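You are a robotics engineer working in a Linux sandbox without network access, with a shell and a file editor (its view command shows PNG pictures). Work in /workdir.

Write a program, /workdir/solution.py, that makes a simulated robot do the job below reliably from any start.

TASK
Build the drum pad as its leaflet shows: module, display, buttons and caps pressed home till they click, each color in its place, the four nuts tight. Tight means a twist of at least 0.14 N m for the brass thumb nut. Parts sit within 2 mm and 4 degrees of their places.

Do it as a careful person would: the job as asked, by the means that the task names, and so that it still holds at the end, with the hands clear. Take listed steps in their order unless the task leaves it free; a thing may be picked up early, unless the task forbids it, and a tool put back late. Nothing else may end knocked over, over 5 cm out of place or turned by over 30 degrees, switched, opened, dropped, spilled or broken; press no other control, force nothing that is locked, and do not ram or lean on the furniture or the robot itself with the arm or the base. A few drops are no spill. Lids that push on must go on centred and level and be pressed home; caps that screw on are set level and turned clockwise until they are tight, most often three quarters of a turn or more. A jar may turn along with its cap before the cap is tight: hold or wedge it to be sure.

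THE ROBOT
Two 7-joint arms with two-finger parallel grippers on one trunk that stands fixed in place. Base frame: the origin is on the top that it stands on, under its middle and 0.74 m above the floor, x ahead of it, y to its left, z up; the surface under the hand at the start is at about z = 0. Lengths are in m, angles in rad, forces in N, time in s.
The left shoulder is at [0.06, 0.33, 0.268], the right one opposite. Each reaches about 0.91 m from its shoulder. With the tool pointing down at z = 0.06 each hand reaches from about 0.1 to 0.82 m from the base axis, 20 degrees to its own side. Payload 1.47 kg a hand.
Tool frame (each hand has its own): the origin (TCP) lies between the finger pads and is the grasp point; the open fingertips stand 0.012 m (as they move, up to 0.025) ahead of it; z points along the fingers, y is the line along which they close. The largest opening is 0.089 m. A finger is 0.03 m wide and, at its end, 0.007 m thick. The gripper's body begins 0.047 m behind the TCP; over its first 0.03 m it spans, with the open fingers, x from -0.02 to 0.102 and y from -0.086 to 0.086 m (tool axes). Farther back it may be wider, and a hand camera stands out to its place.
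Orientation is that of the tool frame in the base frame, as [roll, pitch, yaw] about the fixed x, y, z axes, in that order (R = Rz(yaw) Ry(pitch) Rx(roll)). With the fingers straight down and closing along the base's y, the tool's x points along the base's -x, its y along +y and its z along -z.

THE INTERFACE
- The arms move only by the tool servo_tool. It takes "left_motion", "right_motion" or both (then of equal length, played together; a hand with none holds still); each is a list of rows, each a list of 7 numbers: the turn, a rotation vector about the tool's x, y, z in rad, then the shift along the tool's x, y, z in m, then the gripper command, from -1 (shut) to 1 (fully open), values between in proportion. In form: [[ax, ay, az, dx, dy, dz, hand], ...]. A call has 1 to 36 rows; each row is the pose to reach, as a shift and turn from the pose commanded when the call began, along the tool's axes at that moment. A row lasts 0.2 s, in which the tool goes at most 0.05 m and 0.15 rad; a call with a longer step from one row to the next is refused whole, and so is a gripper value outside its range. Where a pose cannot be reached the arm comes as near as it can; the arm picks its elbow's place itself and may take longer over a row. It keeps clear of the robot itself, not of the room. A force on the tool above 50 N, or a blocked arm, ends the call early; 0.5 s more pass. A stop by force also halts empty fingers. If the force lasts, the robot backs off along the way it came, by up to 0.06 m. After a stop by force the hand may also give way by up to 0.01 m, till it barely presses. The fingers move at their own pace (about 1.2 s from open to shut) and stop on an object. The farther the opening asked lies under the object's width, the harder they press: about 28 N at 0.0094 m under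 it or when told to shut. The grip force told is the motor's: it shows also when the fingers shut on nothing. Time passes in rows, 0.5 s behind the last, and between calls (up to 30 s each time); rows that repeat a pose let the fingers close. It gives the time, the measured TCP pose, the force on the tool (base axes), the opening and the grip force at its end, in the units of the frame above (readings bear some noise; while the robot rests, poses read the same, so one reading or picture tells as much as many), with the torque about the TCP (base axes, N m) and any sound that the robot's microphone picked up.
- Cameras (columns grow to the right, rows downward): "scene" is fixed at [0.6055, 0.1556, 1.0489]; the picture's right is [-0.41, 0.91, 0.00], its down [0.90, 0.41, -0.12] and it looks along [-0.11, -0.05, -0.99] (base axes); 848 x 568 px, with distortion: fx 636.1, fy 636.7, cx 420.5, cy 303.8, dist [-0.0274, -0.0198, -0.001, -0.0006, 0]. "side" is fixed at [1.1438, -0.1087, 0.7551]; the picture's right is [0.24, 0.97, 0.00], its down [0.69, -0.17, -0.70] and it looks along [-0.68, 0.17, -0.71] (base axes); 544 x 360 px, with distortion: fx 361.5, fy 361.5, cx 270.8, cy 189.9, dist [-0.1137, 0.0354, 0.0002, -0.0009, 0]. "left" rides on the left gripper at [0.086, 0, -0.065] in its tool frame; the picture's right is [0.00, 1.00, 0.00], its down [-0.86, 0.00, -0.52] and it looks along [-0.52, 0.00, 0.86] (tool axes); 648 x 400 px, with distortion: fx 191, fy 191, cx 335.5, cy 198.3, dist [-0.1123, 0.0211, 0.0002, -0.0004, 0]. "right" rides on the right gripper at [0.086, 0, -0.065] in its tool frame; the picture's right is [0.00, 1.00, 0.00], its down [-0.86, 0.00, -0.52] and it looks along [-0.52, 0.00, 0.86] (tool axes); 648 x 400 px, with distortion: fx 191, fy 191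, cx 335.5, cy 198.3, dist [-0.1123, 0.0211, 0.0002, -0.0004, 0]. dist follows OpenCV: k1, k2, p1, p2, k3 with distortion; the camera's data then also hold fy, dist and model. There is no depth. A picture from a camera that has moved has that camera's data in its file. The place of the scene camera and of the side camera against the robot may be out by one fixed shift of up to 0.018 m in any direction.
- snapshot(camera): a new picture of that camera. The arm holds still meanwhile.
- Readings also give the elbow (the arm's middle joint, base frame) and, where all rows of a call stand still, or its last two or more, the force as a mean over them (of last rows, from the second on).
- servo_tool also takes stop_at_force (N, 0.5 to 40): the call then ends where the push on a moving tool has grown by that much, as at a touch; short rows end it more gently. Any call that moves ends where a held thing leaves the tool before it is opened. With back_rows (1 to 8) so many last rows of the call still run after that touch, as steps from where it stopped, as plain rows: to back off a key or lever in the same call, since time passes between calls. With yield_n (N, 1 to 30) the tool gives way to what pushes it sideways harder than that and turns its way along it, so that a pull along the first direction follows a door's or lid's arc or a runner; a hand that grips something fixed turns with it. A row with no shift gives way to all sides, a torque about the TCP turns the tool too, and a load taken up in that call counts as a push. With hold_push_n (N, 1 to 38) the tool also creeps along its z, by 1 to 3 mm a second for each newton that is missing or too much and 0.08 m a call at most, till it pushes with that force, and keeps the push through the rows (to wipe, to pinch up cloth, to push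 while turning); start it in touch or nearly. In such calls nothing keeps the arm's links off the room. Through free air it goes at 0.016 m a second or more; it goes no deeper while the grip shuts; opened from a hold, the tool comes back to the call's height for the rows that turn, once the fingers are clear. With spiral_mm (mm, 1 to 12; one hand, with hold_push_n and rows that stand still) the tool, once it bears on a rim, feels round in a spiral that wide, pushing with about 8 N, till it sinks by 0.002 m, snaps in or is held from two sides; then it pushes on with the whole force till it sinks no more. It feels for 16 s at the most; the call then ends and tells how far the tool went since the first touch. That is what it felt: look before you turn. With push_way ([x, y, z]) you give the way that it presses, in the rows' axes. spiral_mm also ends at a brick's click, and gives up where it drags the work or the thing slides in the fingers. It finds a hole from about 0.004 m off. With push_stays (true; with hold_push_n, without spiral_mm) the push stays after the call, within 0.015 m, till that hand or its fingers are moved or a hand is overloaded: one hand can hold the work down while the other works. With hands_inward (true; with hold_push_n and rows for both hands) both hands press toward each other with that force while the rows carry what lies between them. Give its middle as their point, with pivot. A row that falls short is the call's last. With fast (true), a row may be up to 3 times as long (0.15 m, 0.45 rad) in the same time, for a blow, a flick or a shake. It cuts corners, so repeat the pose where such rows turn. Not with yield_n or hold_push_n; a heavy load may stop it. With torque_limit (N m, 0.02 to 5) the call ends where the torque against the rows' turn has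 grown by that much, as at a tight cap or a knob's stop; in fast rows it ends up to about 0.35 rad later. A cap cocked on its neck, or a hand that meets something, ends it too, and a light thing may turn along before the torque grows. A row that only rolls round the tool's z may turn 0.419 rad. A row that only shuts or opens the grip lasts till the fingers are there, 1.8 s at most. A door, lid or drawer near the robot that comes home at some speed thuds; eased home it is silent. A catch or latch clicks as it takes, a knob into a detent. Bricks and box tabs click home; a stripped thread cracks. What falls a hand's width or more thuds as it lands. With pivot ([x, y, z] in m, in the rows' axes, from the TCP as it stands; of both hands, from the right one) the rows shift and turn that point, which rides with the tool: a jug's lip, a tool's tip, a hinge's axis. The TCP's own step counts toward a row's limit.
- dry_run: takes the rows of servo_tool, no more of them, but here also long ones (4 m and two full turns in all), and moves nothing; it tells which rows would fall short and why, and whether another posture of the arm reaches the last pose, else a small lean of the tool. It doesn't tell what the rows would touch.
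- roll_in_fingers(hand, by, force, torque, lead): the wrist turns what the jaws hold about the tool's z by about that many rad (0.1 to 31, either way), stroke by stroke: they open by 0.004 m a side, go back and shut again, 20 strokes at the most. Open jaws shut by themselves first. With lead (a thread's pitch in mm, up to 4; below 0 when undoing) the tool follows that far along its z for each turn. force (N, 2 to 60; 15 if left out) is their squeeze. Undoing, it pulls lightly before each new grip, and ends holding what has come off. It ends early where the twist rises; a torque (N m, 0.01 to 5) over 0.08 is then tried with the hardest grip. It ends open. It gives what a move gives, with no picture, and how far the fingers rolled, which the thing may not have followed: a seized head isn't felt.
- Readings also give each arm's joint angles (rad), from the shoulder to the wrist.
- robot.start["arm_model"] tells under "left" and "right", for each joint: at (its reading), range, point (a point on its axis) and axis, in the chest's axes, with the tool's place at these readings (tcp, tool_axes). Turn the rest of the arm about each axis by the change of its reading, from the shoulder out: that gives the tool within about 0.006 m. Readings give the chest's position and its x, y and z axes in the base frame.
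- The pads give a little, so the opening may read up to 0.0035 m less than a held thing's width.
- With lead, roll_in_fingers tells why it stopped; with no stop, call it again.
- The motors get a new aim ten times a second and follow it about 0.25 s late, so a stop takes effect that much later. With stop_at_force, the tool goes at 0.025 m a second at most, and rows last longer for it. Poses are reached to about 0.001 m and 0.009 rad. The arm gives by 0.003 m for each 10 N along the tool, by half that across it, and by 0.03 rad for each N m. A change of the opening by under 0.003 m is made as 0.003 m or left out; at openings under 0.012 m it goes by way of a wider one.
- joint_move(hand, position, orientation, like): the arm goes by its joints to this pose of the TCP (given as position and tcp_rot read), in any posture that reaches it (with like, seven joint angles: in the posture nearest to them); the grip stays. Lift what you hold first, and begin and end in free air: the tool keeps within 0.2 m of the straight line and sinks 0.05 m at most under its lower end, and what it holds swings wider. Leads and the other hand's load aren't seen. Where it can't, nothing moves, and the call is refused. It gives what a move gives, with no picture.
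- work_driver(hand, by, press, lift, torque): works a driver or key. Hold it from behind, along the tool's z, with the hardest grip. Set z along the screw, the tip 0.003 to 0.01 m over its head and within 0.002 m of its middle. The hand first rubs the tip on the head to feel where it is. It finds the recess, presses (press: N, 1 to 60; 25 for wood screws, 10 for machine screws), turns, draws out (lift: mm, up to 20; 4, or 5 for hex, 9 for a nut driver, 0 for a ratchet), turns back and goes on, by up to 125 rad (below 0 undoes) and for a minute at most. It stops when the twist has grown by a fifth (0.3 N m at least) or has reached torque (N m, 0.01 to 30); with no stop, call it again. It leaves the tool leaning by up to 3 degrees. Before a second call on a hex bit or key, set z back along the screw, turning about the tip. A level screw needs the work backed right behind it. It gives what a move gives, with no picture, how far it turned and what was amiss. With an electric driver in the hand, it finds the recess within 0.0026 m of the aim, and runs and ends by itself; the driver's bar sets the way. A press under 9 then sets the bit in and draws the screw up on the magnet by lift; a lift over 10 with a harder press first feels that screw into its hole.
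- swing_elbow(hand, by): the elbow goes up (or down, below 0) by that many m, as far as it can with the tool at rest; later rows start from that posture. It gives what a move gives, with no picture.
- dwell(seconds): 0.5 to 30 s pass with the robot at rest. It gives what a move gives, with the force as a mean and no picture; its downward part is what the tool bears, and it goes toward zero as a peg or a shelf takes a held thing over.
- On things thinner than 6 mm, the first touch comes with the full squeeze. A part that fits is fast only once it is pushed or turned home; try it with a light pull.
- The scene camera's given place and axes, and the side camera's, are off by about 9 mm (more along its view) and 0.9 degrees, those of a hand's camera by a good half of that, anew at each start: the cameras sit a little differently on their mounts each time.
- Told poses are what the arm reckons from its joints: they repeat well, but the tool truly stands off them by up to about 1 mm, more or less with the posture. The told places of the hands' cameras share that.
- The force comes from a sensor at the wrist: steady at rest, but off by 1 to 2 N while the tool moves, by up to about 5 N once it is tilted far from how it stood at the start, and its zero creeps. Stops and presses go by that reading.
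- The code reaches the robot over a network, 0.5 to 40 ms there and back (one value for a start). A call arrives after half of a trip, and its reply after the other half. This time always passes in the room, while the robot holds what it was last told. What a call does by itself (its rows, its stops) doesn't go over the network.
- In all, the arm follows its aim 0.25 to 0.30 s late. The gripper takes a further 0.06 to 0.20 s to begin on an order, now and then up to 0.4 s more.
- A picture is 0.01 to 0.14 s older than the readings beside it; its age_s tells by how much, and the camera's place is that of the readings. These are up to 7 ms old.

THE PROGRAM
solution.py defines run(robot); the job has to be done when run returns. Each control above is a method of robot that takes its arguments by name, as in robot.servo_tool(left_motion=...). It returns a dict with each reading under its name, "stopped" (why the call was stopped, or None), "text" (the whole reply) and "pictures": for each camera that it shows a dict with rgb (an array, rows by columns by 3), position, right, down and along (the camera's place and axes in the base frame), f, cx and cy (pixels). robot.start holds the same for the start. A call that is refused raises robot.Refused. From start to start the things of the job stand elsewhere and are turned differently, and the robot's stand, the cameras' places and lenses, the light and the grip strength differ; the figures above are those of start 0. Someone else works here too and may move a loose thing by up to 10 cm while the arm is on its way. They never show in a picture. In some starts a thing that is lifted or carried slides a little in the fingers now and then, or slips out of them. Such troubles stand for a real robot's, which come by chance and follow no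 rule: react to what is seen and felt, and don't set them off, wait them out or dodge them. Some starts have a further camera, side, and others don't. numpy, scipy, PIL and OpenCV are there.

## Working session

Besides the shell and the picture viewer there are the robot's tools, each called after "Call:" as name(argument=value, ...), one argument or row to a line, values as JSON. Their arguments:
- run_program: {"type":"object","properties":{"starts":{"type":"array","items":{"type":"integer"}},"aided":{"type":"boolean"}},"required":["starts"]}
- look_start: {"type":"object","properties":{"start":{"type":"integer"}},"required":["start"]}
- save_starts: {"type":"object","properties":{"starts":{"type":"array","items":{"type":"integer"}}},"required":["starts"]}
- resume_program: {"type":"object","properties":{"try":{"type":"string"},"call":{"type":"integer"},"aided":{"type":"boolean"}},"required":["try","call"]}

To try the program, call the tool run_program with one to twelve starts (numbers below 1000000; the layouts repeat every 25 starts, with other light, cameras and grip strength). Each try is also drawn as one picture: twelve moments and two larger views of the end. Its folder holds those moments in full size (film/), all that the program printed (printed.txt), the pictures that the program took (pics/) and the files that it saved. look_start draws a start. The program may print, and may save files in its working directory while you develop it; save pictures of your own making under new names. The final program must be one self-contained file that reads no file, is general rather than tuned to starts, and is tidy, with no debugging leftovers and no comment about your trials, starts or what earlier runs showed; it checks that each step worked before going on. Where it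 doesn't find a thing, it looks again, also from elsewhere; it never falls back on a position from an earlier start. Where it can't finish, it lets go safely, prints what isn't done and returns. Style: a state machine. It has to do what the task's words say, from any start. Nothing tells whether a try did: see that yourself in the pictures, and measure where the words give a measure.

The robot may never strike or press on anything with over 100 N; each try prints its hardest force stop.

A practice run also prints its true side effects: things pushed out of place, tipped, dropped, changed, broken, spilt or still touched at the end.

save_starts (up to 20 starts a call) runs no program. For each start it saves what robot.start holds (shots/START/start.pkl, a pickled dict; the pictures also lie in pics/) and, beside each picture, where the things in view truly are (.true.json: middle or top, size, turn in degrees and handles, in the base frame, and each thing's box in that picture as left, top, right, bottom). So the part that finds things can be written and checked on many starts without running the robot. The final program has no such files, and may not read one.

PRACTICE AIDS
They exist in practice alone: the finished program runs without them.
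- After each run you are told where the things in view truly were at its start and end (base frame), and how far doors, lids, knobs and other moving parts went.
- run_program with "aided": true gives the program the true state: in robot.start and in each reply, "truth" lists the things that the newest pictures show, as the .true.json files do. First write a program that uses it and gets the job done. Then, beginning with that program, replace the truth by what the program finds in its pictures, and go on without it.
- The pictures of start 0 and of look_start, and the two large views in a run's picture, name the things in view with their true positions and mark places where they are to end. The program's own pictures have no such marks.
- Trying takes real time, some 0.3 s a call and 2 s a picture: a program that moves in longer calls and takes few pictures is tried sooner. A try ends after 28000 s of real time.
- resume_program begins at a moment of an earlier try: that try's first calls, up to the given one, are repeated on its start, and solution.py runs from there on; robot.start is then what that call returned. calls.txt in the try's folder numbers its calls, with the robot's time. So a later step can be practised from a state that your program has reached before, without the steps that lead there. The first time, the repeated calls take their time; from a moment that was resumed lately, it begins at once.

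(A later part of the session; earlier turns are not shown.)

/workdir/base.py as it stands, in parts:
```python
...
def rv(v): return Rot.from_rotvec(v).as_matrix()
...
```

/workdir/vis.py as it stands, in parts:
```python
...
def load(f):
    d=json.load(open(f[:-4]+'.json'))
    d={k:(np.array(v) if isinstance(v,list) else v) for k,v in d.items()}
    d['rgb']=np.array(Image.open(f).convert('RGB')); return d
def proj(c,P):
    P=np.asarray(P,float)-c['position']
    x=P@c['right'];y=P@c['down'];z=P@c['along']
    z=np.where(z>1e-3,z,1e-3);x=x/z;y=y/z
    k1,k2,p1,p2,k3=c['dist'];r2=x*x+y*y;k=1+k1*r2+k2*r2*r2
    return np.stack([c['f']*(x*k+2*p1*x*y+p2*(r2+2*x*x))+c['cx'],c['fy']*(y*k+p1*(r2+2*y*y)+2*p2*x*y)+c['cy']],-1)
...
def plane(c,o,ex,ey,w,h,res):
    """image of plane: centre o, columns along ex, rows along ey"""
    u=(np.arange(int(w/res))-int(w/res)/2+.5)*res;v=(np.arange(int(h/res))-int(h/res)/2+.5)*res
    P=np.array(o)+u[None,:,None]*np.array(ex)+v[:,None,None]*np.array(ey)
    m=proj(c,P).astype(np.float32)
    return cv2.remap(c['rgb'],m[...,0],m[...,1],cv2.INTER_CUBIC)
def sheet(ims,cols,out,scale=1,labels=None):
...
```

View /workdir/v/a.png

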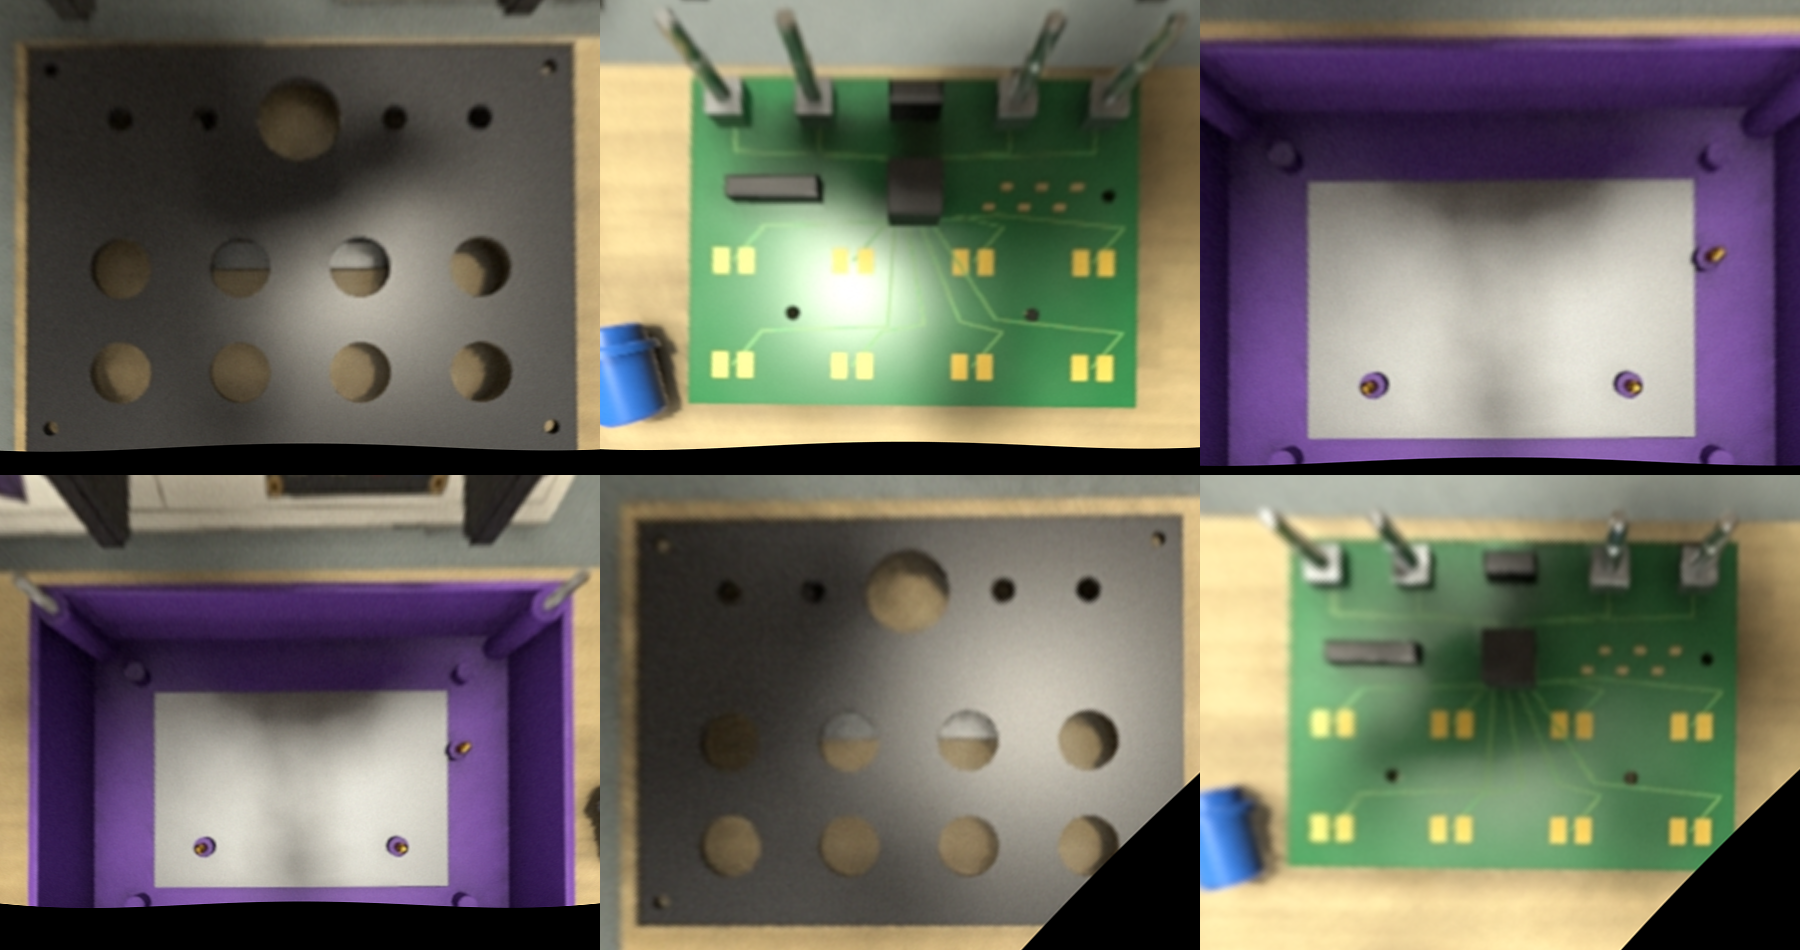

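```bash
cd /workdir; cat > fitdev.py <<'E'
import numpy as np, cv2, pickle
from vis import proj,ray,onz,plane,sheet
from base import rv,rpy,down,logR
from scipy.optimize import least_squares
M0=np.array([[0,1,0],[-0.8557,0,-0.5174],[-0.5174,0,0.8557]]).T  # columns right, down, along in tool
C0=np.array([0.0863,0,-0.065])
def cam(l,m,told=False):
    c=dict(l[-1]);p,R=l[2],l[3]
    if told:
        R=np.stack([c['right'],c['down'],c['along']],1)@M0.T;p=c['position']-R@C0
    A=R@rv(m[3:])@M0
    c.update(position=p+R@(C0+m[:3]),right=A[:,0],down=A[:,1],along=A[:,2]);return c
def circ(u,v,z,r,n=16):
    a=np.arange(n)*2*np.pi/n
    return np.c_[u+r*np.cos(a),v+r*np.sin(a),a*0+z,-np.sin(a),np.cos(a),a*0]
def seg(a,b,n):
    a=np.array(a,float);b=np.array(b,float);t=(np.arange(n)+1)/(n+1)
    return np.c_[a+t[:,None]*(b-a),np.tile((b-a)/np.linalg.norm(b-a),(n,1))]
def rect(u,v,z,w,h,n=3,m=None):
    c=[(u-w/2,v-h/2,z),(u+w/2,v-h/2,z),(u+w/2,v+h/2,z),(u-w/2,v+h/2,z)]
    return np.vstack([seg(c[i],c[(i+1)%4],n if i%2==0 else (m or n)) for i in range(4)])
def Rz(a): return rv([0,0,a])
def search(c,P,T,rng):
    uv=proj(c,P);t=proj(c,P+T*1e-4)-uv;t/=np.linalg.norm(t,axis=1)[:,None]+1e-12;n=np.c_[t[:,1],-t[:,0]]
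    s=np.arange(-rng-1,rng+1.01,0.5)
    img=c['rgb'].astype(np.float32);prof=0
    for k in(-1,0,1):
        q=(uv[:,None]+s[None,:,None]*n[:,None]+k*t[:,None]).astype(np.float32)
        prof=prof+cv2.remap(img,q[...,0],q[...,1],cv2.INTER_LINEAR)/3
    g=np.linalg.norm(prof[:,2:]-prof[:,:-2],axis=2);s=s[1:-1]
    w=g*np.exp(-0.5*(s/rng)**2);w[:,0]=w[:,-1]=0
    pk=(g>=np.roll(g,1,1))&(g>=np.roll(g,-1,1));i=np.argmax(w*pk,1).clip(1,len(s)-2);r=np.arange(len(i))
    a,b,d=g[r,i-1],g[r,i],g[r,i+1];off=s[i]+0.25*(a-d)/np.minimum(a-2*b+d,-1e-3)
    D=(P-c['position']);cosv=D@c['along']/np.linalg.norm(D,axis=1)
    ok=(b>6)&(uv[:,0]>5)&(uv[:,0]<642)&(uv[:,1]>5)&(uv[:,1]<225)&(cosv>0.5)&(np.abs(off)<rng)
    return uv+off[:,None]*n,n,ok
def fit(groups,par,free,rngs=(8,5,3,2,2),told=False,prior=None):
    """groups: list of (log entry, fn(par,cam)->Nx6 world)"""
    def mount(p,h): return np.array([p[h[0]+k] for k in('x','y','z','a','b','c')])
    for rng in rngs:
        obs=[]
        for l,fn in groups:
            c=cam(l,mount(par,l[1]),told);E=fn(par,c);obs.append(search(c,E[:,:3],E[:,3:],rng))
        def res(x):
            p={**par,**dict(zip(free,x))};out=[]
            for (l,fn),(q,n,ok) in zip(groups,obs):
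                c=cam(l,mount(p,l[1]),told);out.append((((proj(c,fn(p,c)[:,:3])-q)*n).sum(1))[ok])
            return np.concatenate(out+[(x-x0)*20])
        x0=np.array([par[k] for k in free],float)
        r=least_squares(res,x0,loss='cauchy',f_scale=max(0.4,rng/5),x_scale=1e-3,max_nfev=12)
        par={**par,**dict(zip(free,r.x))}
    e=res(r.x);print('n',len(e),'mad px',np.median(np.abs(e))*1.48)
    return par
def place(E,x,y,z,yaw):
    R=Rz(yaw);return np.c_[E[:,:3]@R.T+[x,y,z],E[:,3:]@R.T]
def plate(p,c):
    E=[circ(s*p['bu%d'%k],p[v],0,p['br']) for s in(-1,1) for k in(1,2) for v in('bv1','bv2')]
    E+=[circ(0,p['ev'],0,p['dr'],24)]+[circ(s*p[k],p['ev'],0,p['er'],8) for s in(-1,1) for k in('eu1','eu2')]
    E+=[circ(s*p['su'],t*p['sv'],0,p['sr'],6) for s in(-1,1) for t in(-1,1)]+[rect(0,0,0,p['pw'],p['ph'],14)]
    return place(np.vstack(E),p['px'],p['py'],p['pz'],p['pyaw'])
def board(p,c):
    E=[rect(s*p['Bu%d'%k]+d*p['padd'],p[v],0,p['padw'],p['padh'],1,2) for s in(-1,1) for k in(1,2) for v in('Bv1','Bv2') for d in(-1,1)]
    E+=[circ(s*p['hu'],p['hv'],0,p['hr'],8) for s in(-1,1)]+[circ(p['hu3'],p['hv3'],0,p['hr'],8),rect(0,0,0,p['Bw'],p['Bh'],14)]
    return place(np.vstack(E),p['Bx'],p['By'],p['Bz'],p['Byaw'])
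def case(p,c):
    E=[rect(p['gu'],p['gv'],p['gz'],p['gw'],p['gh'],14),rect(0,0,p['rz'],p['rw']-2*p['rt'],p['rh']-2*p['rt'],14)]
    E=np.vstack(E+[rect(0,0,p['rz'],p['rw'],p['rh'],14)])
    return place(E,p['cx'],p['cy'],0,p['cyaw'])
PAR=dict(bu1=.024,bu2=.072,bv1=-.008,bv2=-.05,br=.0122,ev=.052,dr=.0165,eu1=.038,eu2=.072,er=.005,su=.1,sv=.072,sr=.003,pw=.22,ph=.164,px=.465,py=-.31,pz=.027,pyaw=np.pi/2,
 Bu1=.024,Bu2=.072,Bv1=-.008,Bv2=-.05,padd=.005,padw=.007,padh=.011,hu=.048,hv=-.029,hr=.003,hu3=.078,hv3=.018,Bw=.18,Bh=.132,Bx=.448,By=.275,Bz=.025,Byaw=np.pi/2,
 gu=0,gv=0,gz=.015,gw=.15,gh=.1,rz=.05,rw=.22,rh=.164,rt=.003,cx=.46,cy=-.01,cyaw=np.pi/2)
PAR.update({h+k:0. for h in'lr' for k in'xyzabc'})
E
cat > t.py <<'E'
from fitdev import *
L=pickle.load(open('runs/006_start1/log.pkl','rb'))
G=[(l,dict(plate=plate,board=board)[l[0]]) for l in L if l[0] in('plate','board')]
mk=[h+k for h in'lr' for k in'xyzabc']
for told in(False,True):
    p=fit(G,PAR,mk+['px','py','pyaw','Bx','By','Byaw'],(12,8,5,3),told)
    fr=mk+['px','py','pyaw','Bx','By','Byaw']+'bu1 bu2 bv1 bv2 br ev dr eu1 eu2 er su sv sr pw ph Bu1 Bu2 Bv1 Bv2 padd padw padh hu hv hr hu3 hv3 Bw Bh'.split()
    p=fit(G,p,fr,(3,2),told)
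    print({k:round(float(p[k]*1000),2) for k in fr})
    if not told: pickle.dump(p,open('par1.pkl','wb'))
E
time python3 t.py
```

```text
n 2285 mad px 0.40127235512212084
n 2296 mad px 0.2962418731775193
{'lx': -1.04, 'ly': 0.83, 'lz': 0.57, 'la': -7.83, 'lb': 1.02, 'lc': -101.63, 'rx': -2.29, 'ry': -2.5, 'rz': -0.23, 'ra': -6.26, 'rb': -6.49, 'rc': -23.56, 'px': 465.4, 'py': -309.63, 'pyaw': 1596.98, 'Bx': 448.37, 'By': 275.17, 'Byaw': 1661.1, 'bu1': 23.89, 'bu2': 71.68, 'bv1': -7.95, 'bv2': -49.85, 'br': 12.03, 'ev': 51.83, 'dr': 16.51, 'eu1': 37.91, 'eu2': 71.79, 'er': 4.7, 'su': 99.48, 'sv': 71.61, 'sr': 2.73, 'pw': 218.96, 'ph': 163.31, 'Bu1': 24.01, 'Bu2': 71.92, 'Bv1': -8.04, 'Bv2': -49.99, 'padd': 5.04, 'padw': 6.66, 'padh': 10.66, 'hu': 47.94, 'hv': -28.93, 'hr': 2.45, 'hu3': 77.55, 'hv3': 18.86, 'Bw': 179.3, 'Bh': 131.31}
n 2272 mad px 0.39503768849892973
n 2285 mad px 0.2774987842853289
{'lx': -1.41, 'ly': 3.29, 'lz': -0.14, 'la': -7.21, 'lb': 1.46, 'lc': -33.98, 'rx': -2.72, 'ry': -5.05, 'rz': 0.68, 'ra': -7.38, 'rb': -6.43, 'rc': -95.75, 'px': 465.59, 'py': -309.01, 'pyaw': 1670.34, 'Bx': 448.31, 'By': 274.85, 'Byaw': 1594.19, 'bu1': 23.88, 'bu2': 71.68, 'bv1': -8.01, 'bv2': -49.87, 'br': 12.03, 'ev': 51.82, 'dr': 16.5, 'eu1': 37.86, 'eu2': 71.73, 'er': 4.71, 'su': 99.65, 'sv': 71.6, 'sr': 2.72, 'pw': 219.1, 'ph': 163.3, 'Bu1': 24.01, 'Bu2': 71.89, 'Bv1': -8.04, 'Bv2': -49.98, 'padd': 5.03, 'padw': 6.66, 'padh': 10.67, 'hu': 47.9, 'hv': -28.92, 'hr': 2.46, 'hu3': 77.54, 'hv3': 18.86, 'Bw': 179.24, 'Bh': 131.28}
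real	0m34.156s
user	0m39.833s
sys	0m0.215s
```

```bash
cd /workdir; cat > t.py <<'E'
from fitdev import *
L=pickle.load(open('runs/006_start1/log.pkl','rb'))
G=[(l,dict(plate=plate,board=board)[l[0]]) for l in L if l[0] in('plate','board')]
mk=[h+k for h in'lr' for k in'xyzabc']
P={**PAR,'hu3':.078,'hv3':.019,'hr':.0025,'padw':.0066,'padh':.0106,'er':.0047,'br':.0121,'sr':.0028,'Bw':.1794,'Bh':.1314}
fr=mk+['px','py','Bx','By']
p=fit(G,P,fr,(12,8,5,3,2))
print({k:round(float(p[k]*1000),2) for k in fr})
GC=[(l,case) for l in L if l[0]=='case']
fr=['cx','cy','gz','gw','gh','gu','gv']
p=fit(GC,p,fr,(12,8,5));fr+=['rz','rw','rh','cyaw']
p=fit(GC,p,fr,(5,3,2));fr+=['rt']
p=fit(GC,p,fr,(2,2))
print({k:round(float(p[k]*1000),2) for k in fr})
pickle.dump(p,open('par1.pkl','wb'))
ims=[]
for l,fn in [GC[i] for i in (0,2,5,10)]:
    c=cam(l,np.array([p[l[1][0]+k] for k in'xyzabc']));im=cv2.resize(c['rgb'],None,fx=2,fy=2,interpolation=cv2.INTER_CUBIC)
    for u in proj(c,fn(p,c)[:,:3])*2+.5: cv2.circle(im,tuple(np.round(u).astype(int)),1,(0,255,0),-1)
    ims.append(im[:520,200:1100])
sheet(ims,2,'v/a.png')
E
time python3 t.py
```

```text
n 2265 mad px 0.3191241779337518
{'lx': -1.44, 'ly': 3.86, 'lz': 0.42, 'la': -8.71, 'lb': 1.49, 'lc': -11.27, 'rx': -2.12, 'ry': -1.56, 'rz': -0.87, 'ra': -5.78, 'rb': -6.37, 'rc': 2.58, 'px': 465.41, 'py': -309.63, 'Bx': 448.38, 'By': 275.1}
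n 1183 mad px 1.4228942964343687
n 905 mad px 0.5712357660648852
n 896 mad px 0.5581375657396912
{'cx': 463.35, 'cy': -3.41, 'gz': 17.36, 'gw': 149.22, 'gh': 103.36, 'gu': -6.37, 'gv': 4.08, 'rz': 0.19, 'rw': 223.12, 'rh': 159.74, 'cyaw': 1570.5, 'rt': 3.26}
real	0m11.469s
user	0m15.328s
sys	0m0.126s
```

View /workdir/v/a.png

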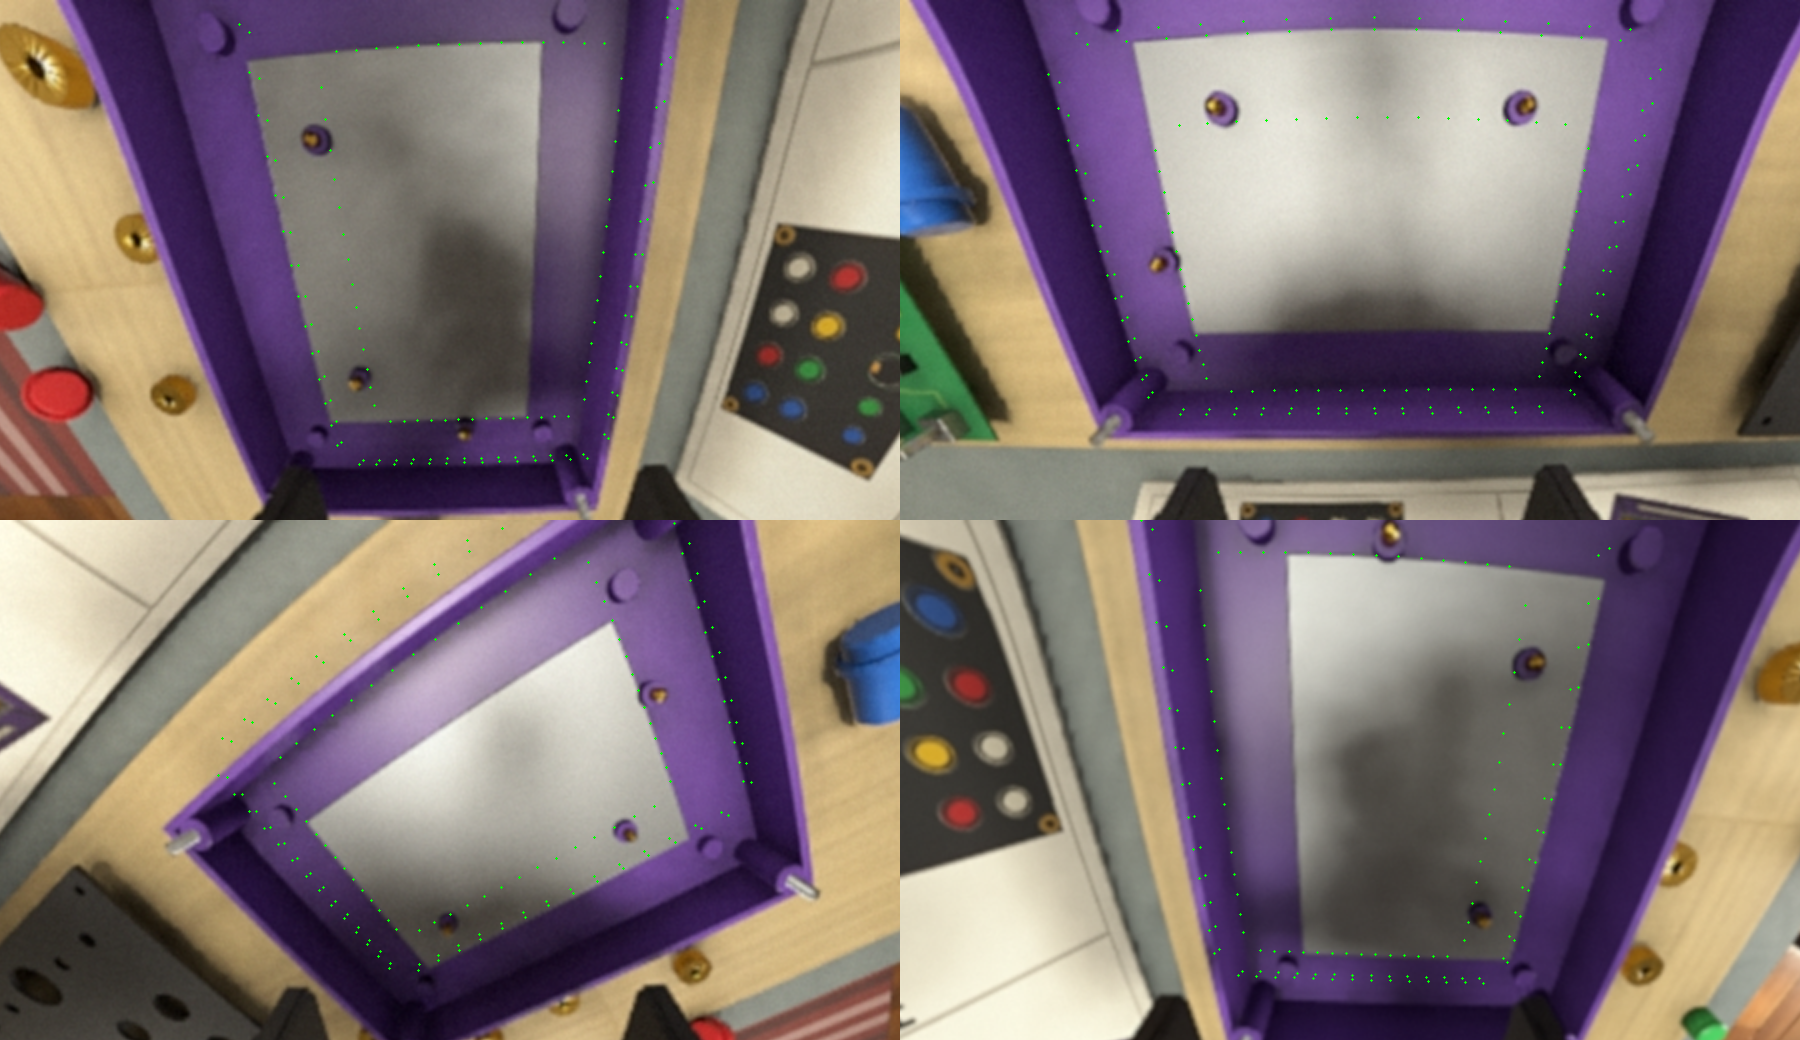

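```bash
cd /workdir; sed -i "s/p\['rz'\]/p['wz']/g; s/,rz=.05,/,wz=.05,/; s/cx=.46,cy=-.01,/cx=.462,cy=-.009,/" fitdev.py; python3 t.py; cat > t2.py <<'E'
from fitdev import *
L=pickle.load(open('runs/006_start1/log.pkl','rb'));p=pickle.load(open('par1.pkl','rb'))
C=[cam(l,np.array([p[l[1][0]+k] for k in'xyzabc'])) for l in L]
ic=[i for i,l in enumerate(L) if l[0]=='case']
# side-on rectifications in vertical planes through features
def grid(im,res,w,h,x0,z1):
    im=im.copy()
    for z in np.arange(0,0.1,0.01):
        r=int(round((z1-z)/res-.5))
        if 0<=r<im.shape[0]: im[r,::6]=(0,255,0);cv2.putText(im,str(int(round(z*1000))),(0,r),0,0.4,(0,255,0))
    im[::6,im.shape[1]//2]=(0,255,0)
    return im
def side(c,P,w=0.04,z0=0.005,z1=0.085,res=0.0002):
    d=np.array(P[:2])-c['position'][:2];d/=np.linalg.norm(d);ex=[d[1],-d[0],0]
    return grid(plane(c,[P[0],P[1],(z0+z1)/2],ex,[0,0,-1],w,z1-z0,res),res,w,0,0,z1)
def best(P,idx,k=2):
    sc=[]
    for i in idx:
        uv=proj(C[i],np.array(P));D=np.array(P)-C[i]['position']
        if 20<uv[0]<630 and 10<uv[1]<225: sc.append((-np.hypot(*D[:2])/np.linalg.norm(D)**2,i))
    return [i for _,i in sorted(sc)[:k]]
ims=[]
K=lambda u,v,z:[p['cx']-v,p['cy']+u,z]
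B=lambda u,v,z:[p['Bx']-v,p['By']+u,z]
for P in (K(.1,.072,.06),K(-.1,-.072,.06),K(.048,-.029,.02),K(.078,.019,.02)):
    for i in best(P,ic): ims.append(side(C[i],P))
ib=[i for i,l in enumerate(L) if l[0]=='board']
for P in (B(.072,.052,.05),B(-.038,.052,.05),B(0,.052,.03),B(0,.019,.035)):
    for i in best(P,ib): ims.append(side(C[i],P))
sheet(ims,8,'v/b.png')
E
python3 t2.py
```

```text
n 2265 mad px 0.3191241779337518
{'lx': -1.44, 'ly': 3.86, 'lz': 0.42, 'la': -8.71, 'lb': 1.49, 'lc': -11.27, 'rx': -2.12, 'ry': -1.56, 'rz': -0.87, 'ra': -5.78, 'rb': -6.37, 'rc': 2.58, 'px': 465.41, 'py': -309.63, 'Bx': 448.38, 'By': 275.1}
n 1040 mad px 1.1477421360164186
n 879 mad px 0.5091400666241495
n 879 mad px 0.5046916005686826
{'cx': 458.79, 'cy': -9.63, 'gz': 17.77, 'gw': 149.27, 'gh': 103.28, 'gu': -0.16, 'gv': -0.45, 'rz': -0.65, 'rw': 217.92, 'rh': 163.73, 'cyaw': 1571.07, 'rt': 3.77}
```

View /workdir/v/b.png

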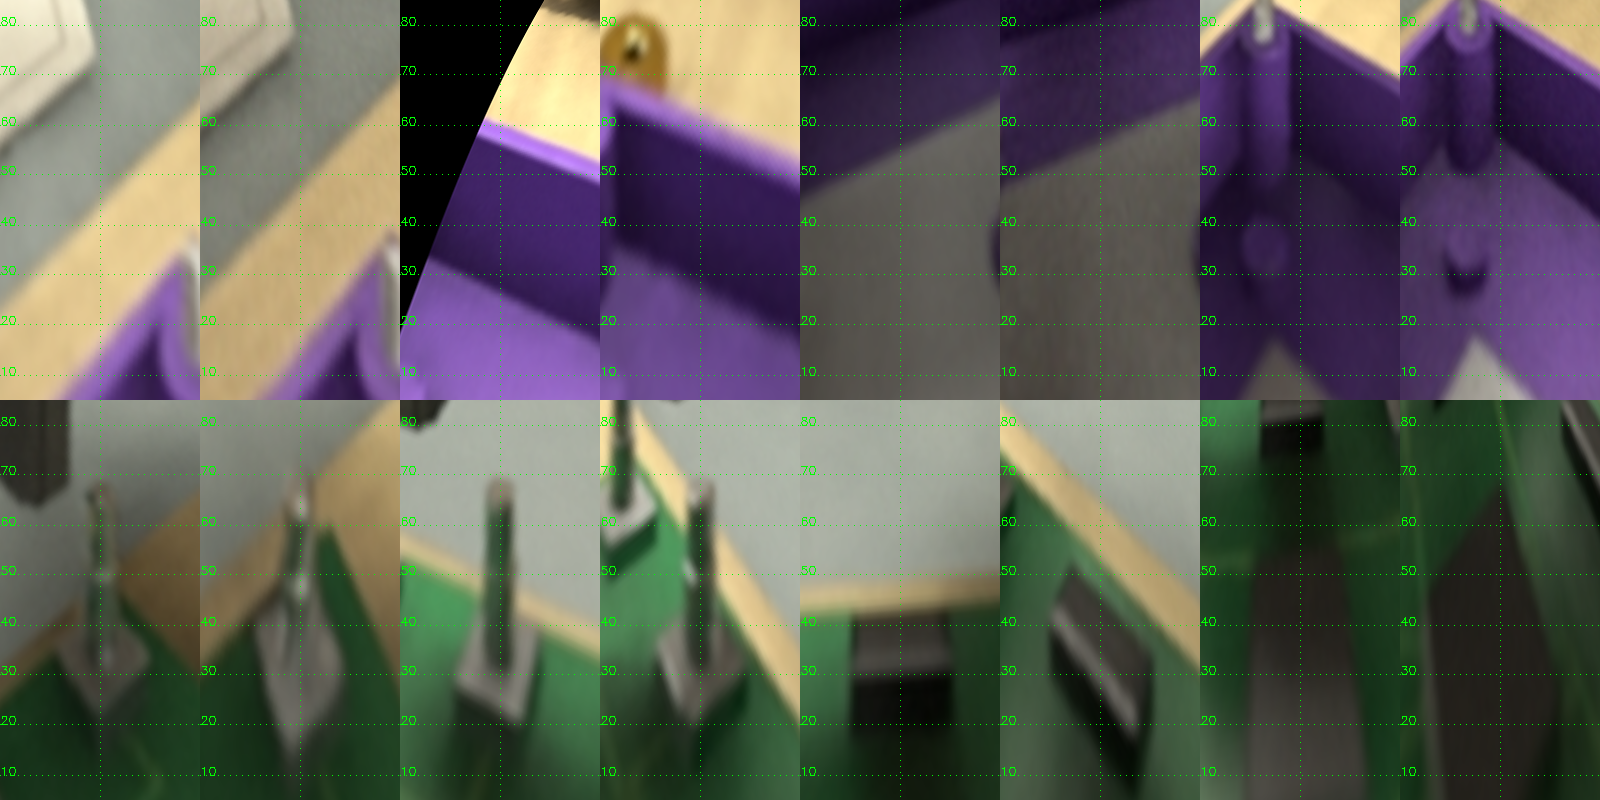

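```bash
cd /workdir; cat > t3.py <<'E'
from fitdev import *
L=pickle.load(open('runs/006_start1/log.pkl','rb'));p=pickle.load(open('par1.pkl','rb'))
C=[cam(l,np.array([p[l[1][0]+k] for k in'xyzabc'])) for l in L]
ic=[i for i,l in enumerate(L) if l[0]=='case']
ims=[]
for z in (.016,.022,.052):
    a=np.array([plane(C[i],[.48,-.01,z],[0,1,0],[1,0,0],.24,.22,.0004) for i in ic]).astype(float)
    ims.append(np.median(a,0).astype(np.uint8))
sheet(ims,3,'v/b.png')
E
python3 t3.py
```

```text
(no output)
```

View /workdir/v/b.png

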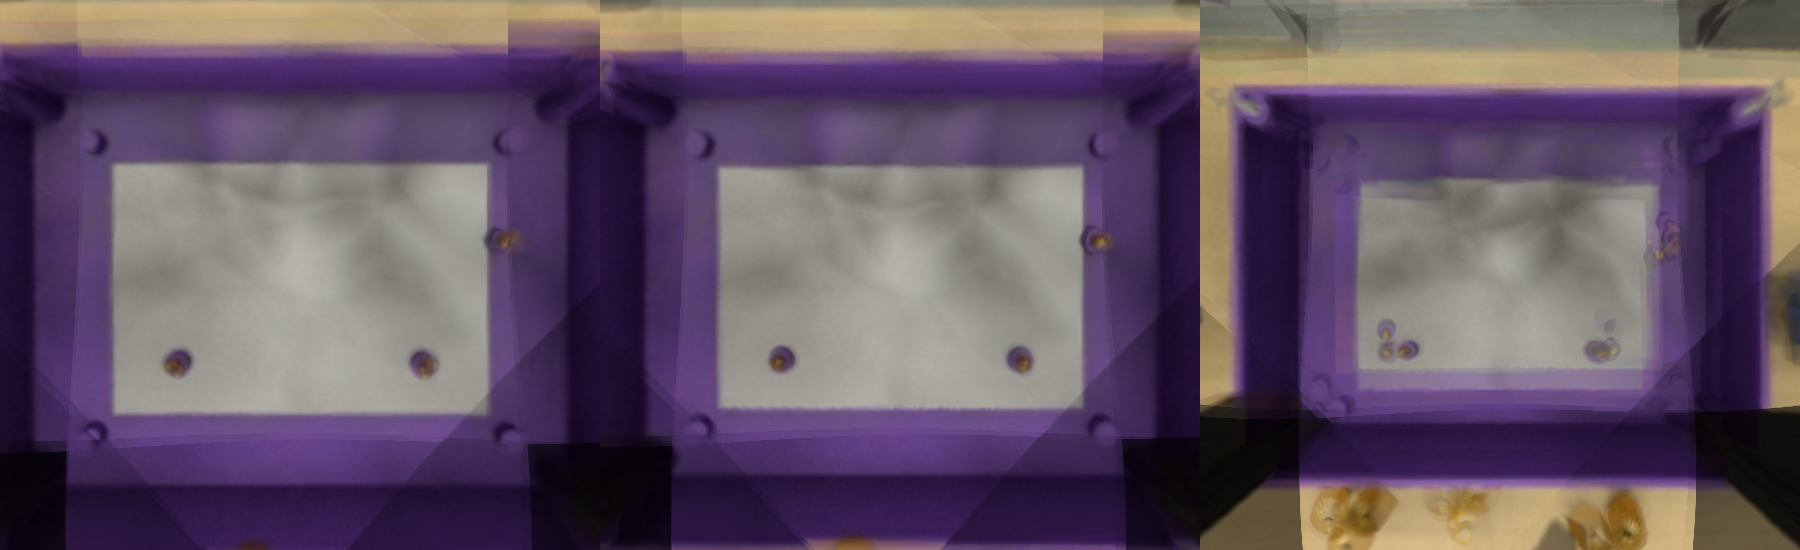

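```bash
cd /workdir; sed -i "s/cx=.462,cy=-.009,/cx=.4856,cy=-.0097,/; s/wz=.05,/wz=.048,/" fitdev.py; sed -i "s/'rz','rw'/'wz','rw'/" t.py; python3 t.py; python3 t2.py
```

```text
n 2265 mad px 0.3191241779337518
{'lx': -1.44, 'ly': 3.86, 'lz': 0.42, 'la': -8.71, 'lb': 1.49, 'lc': -11.27, 'rx': -2.12, 'ry': -1.56, 'rz': -0.87, 'ra': -5.78, 'rb': -6.37, 'rc': 2.58, 'px': 465.41, 'py': -309.63, 'Bx': 448.38, 'By': 275.1}
n 1462 mad px 0.6004230932526641
n 1450 mad px 0.4938860874242311
n 1446 mad px 0.4129842832503279
{'cx': 485.31, 'cy': -9.65, 'gz': 18.45, 'gw': 148.83, 'gh': 99.34, 'gu': -0.14, 'gv': -0.18, 'wz': 48.92, 'rw': 219.67, 'rh': 163.56, 'cyaw': 1571.16, 'rt': 3.78}
```

View /workdir/v/b.png

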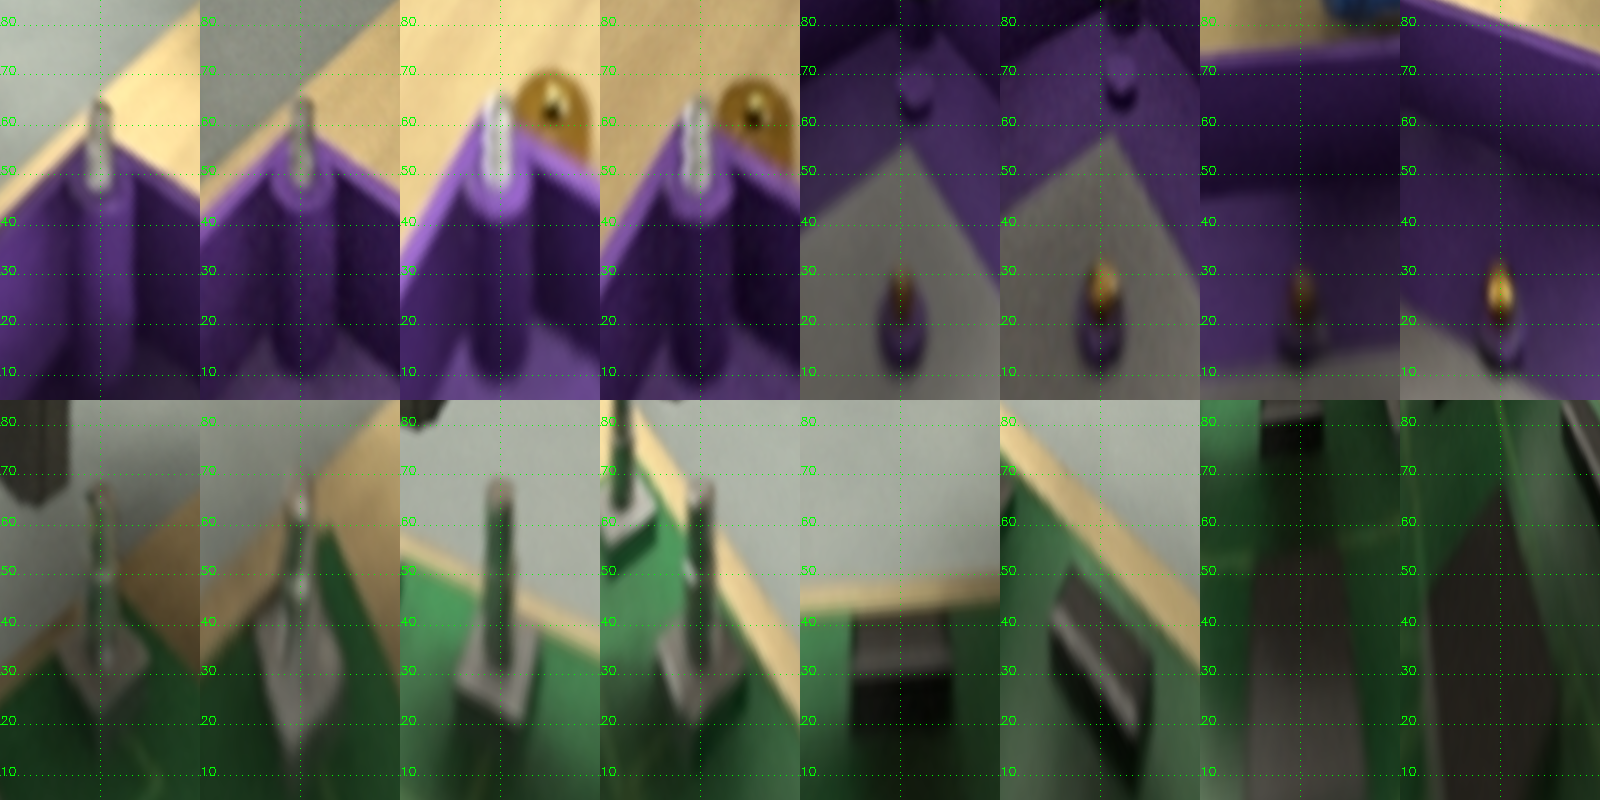

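```bash
cd /workdir; cat > t3.py <<'E'
from fitdev import *
L=pickle.load(open('runs/006_start1/log.pkl','rb'));p=pickle.load(open('par1.pkl','rb'))
C=[cam(l,np.array([p[l[1][0]+k] for k in'xyzabc'])) for l in L]
ib=[i for i,l in enumerate(L) if l[0]=='board']
ims=[]
for z in (.031,.034,.037,.040):
    a=np.array([plane(C[i],[p['Bx']-.035,p['By']-.025,z],[0,1,0],[1,0,0],.12,.07,.0002) for i in ib]).astype(float)
    ims.append(np.clip(np.median(a,0)*1.5,0,255).astype(np.uint8))
def box(p,c): return place(rect(p['ku'],p['kv'],p['kz'],p['kw'],p['kh'],6),p['Bx'],p['By'],0,p['Byaw'])
for g in ((0,.019,.039,.02,.02),(-.055,.019,.032,.036,.008),(0,.052,.034,.02,.008),(.038,.052,.032,.012,.012)):
    k=['ku','kv','kz','kw','kh'];q=fit([(L[i],box) for i in ib],{**p,**dict(zip(k,g))},k,(3,2,2));print([round(q[a]*1000,1) for a in k])
# fingers
ims2=[]
for i,l in enumerate(L):
    if l[0]=='self':
        c=C[i];R=l[3];im=plane(c,l[2]+R@[0.015,0,0.01],R[:,1],-R[:,2],.12,.07,.0002);im=np.clip(im*2.0,0,255).astype(np.uint8)
        for z in (0,.01,.02,.03): im[int((.045-z)/.0002),::5]=(0,255,0)
        for y in np.arange(-.05,.051,.01): im[::5,int((y+.06)/.0002)]=(0,255,0)
        ims.append(im)
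sheet(ims,3,'v/b.png')
E
python3 t3.py
```

```text
n 112 mad px 0.7142230370706373
[np.float64(-0.1), np.float64(18.1), np.float64(41.2), np.float64(19.6), np.float64(22.9)]
n 147 mad px 0.4374314491153259
[np.float64(-53.7), np.float64(18.6), np.float64(34.3), np.float64(35.2), np.float64(8.5)]
n 137 mad px 0.3104280511939884
[np.float64(-0.1), np.float64(52.3), np.float64(36.6), np.float64(20.8), np.float64(8.3)]
n 137 mad px 0.525282097588482
[np.float64(38.0), np.float64(51.5), np.float64(33.1), np.float64(13.5), np.float64(12.6)]
```

View /workdir/v/b.png

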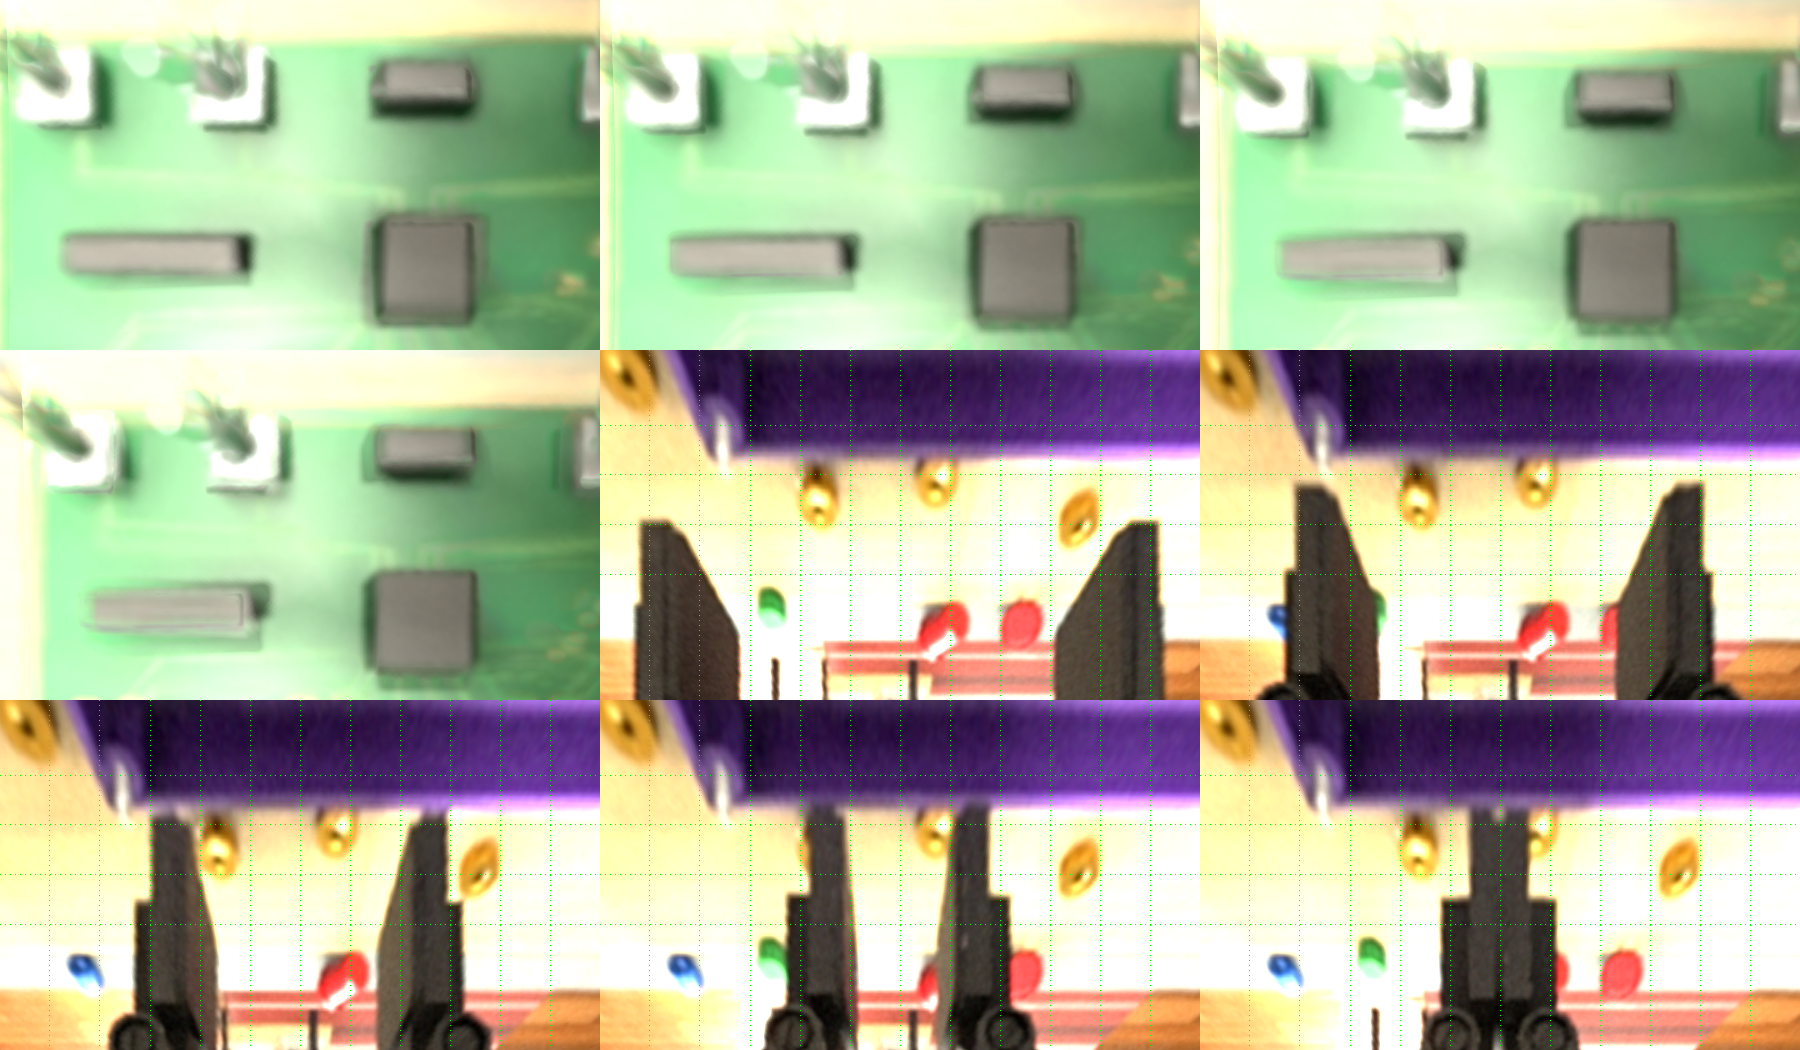

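```bash
cd /workdir
python3 -c "
from vis import *
fs=sorted(glob.glob('runs/005_start1/pics/*.png'))[4:]
a=load(fs[2])['rgb'][::-1,::-1][120:200,305:425]
b=load(fs[0])['rgb'][::-1,::-1][120:200,400:520]
c=load(fs[4])['rgb'][::-1,::-1][65:145,180:300]
sheet([cv2.resize(np.clip(i*1.3,0,255).astype(np.uint8),None,fx=5,fy=5,interpolation=cv2.INTER_LANCZOS4) for i in (a,b,c)],3,'v/a.png')
"
```

```text
(no output)
```

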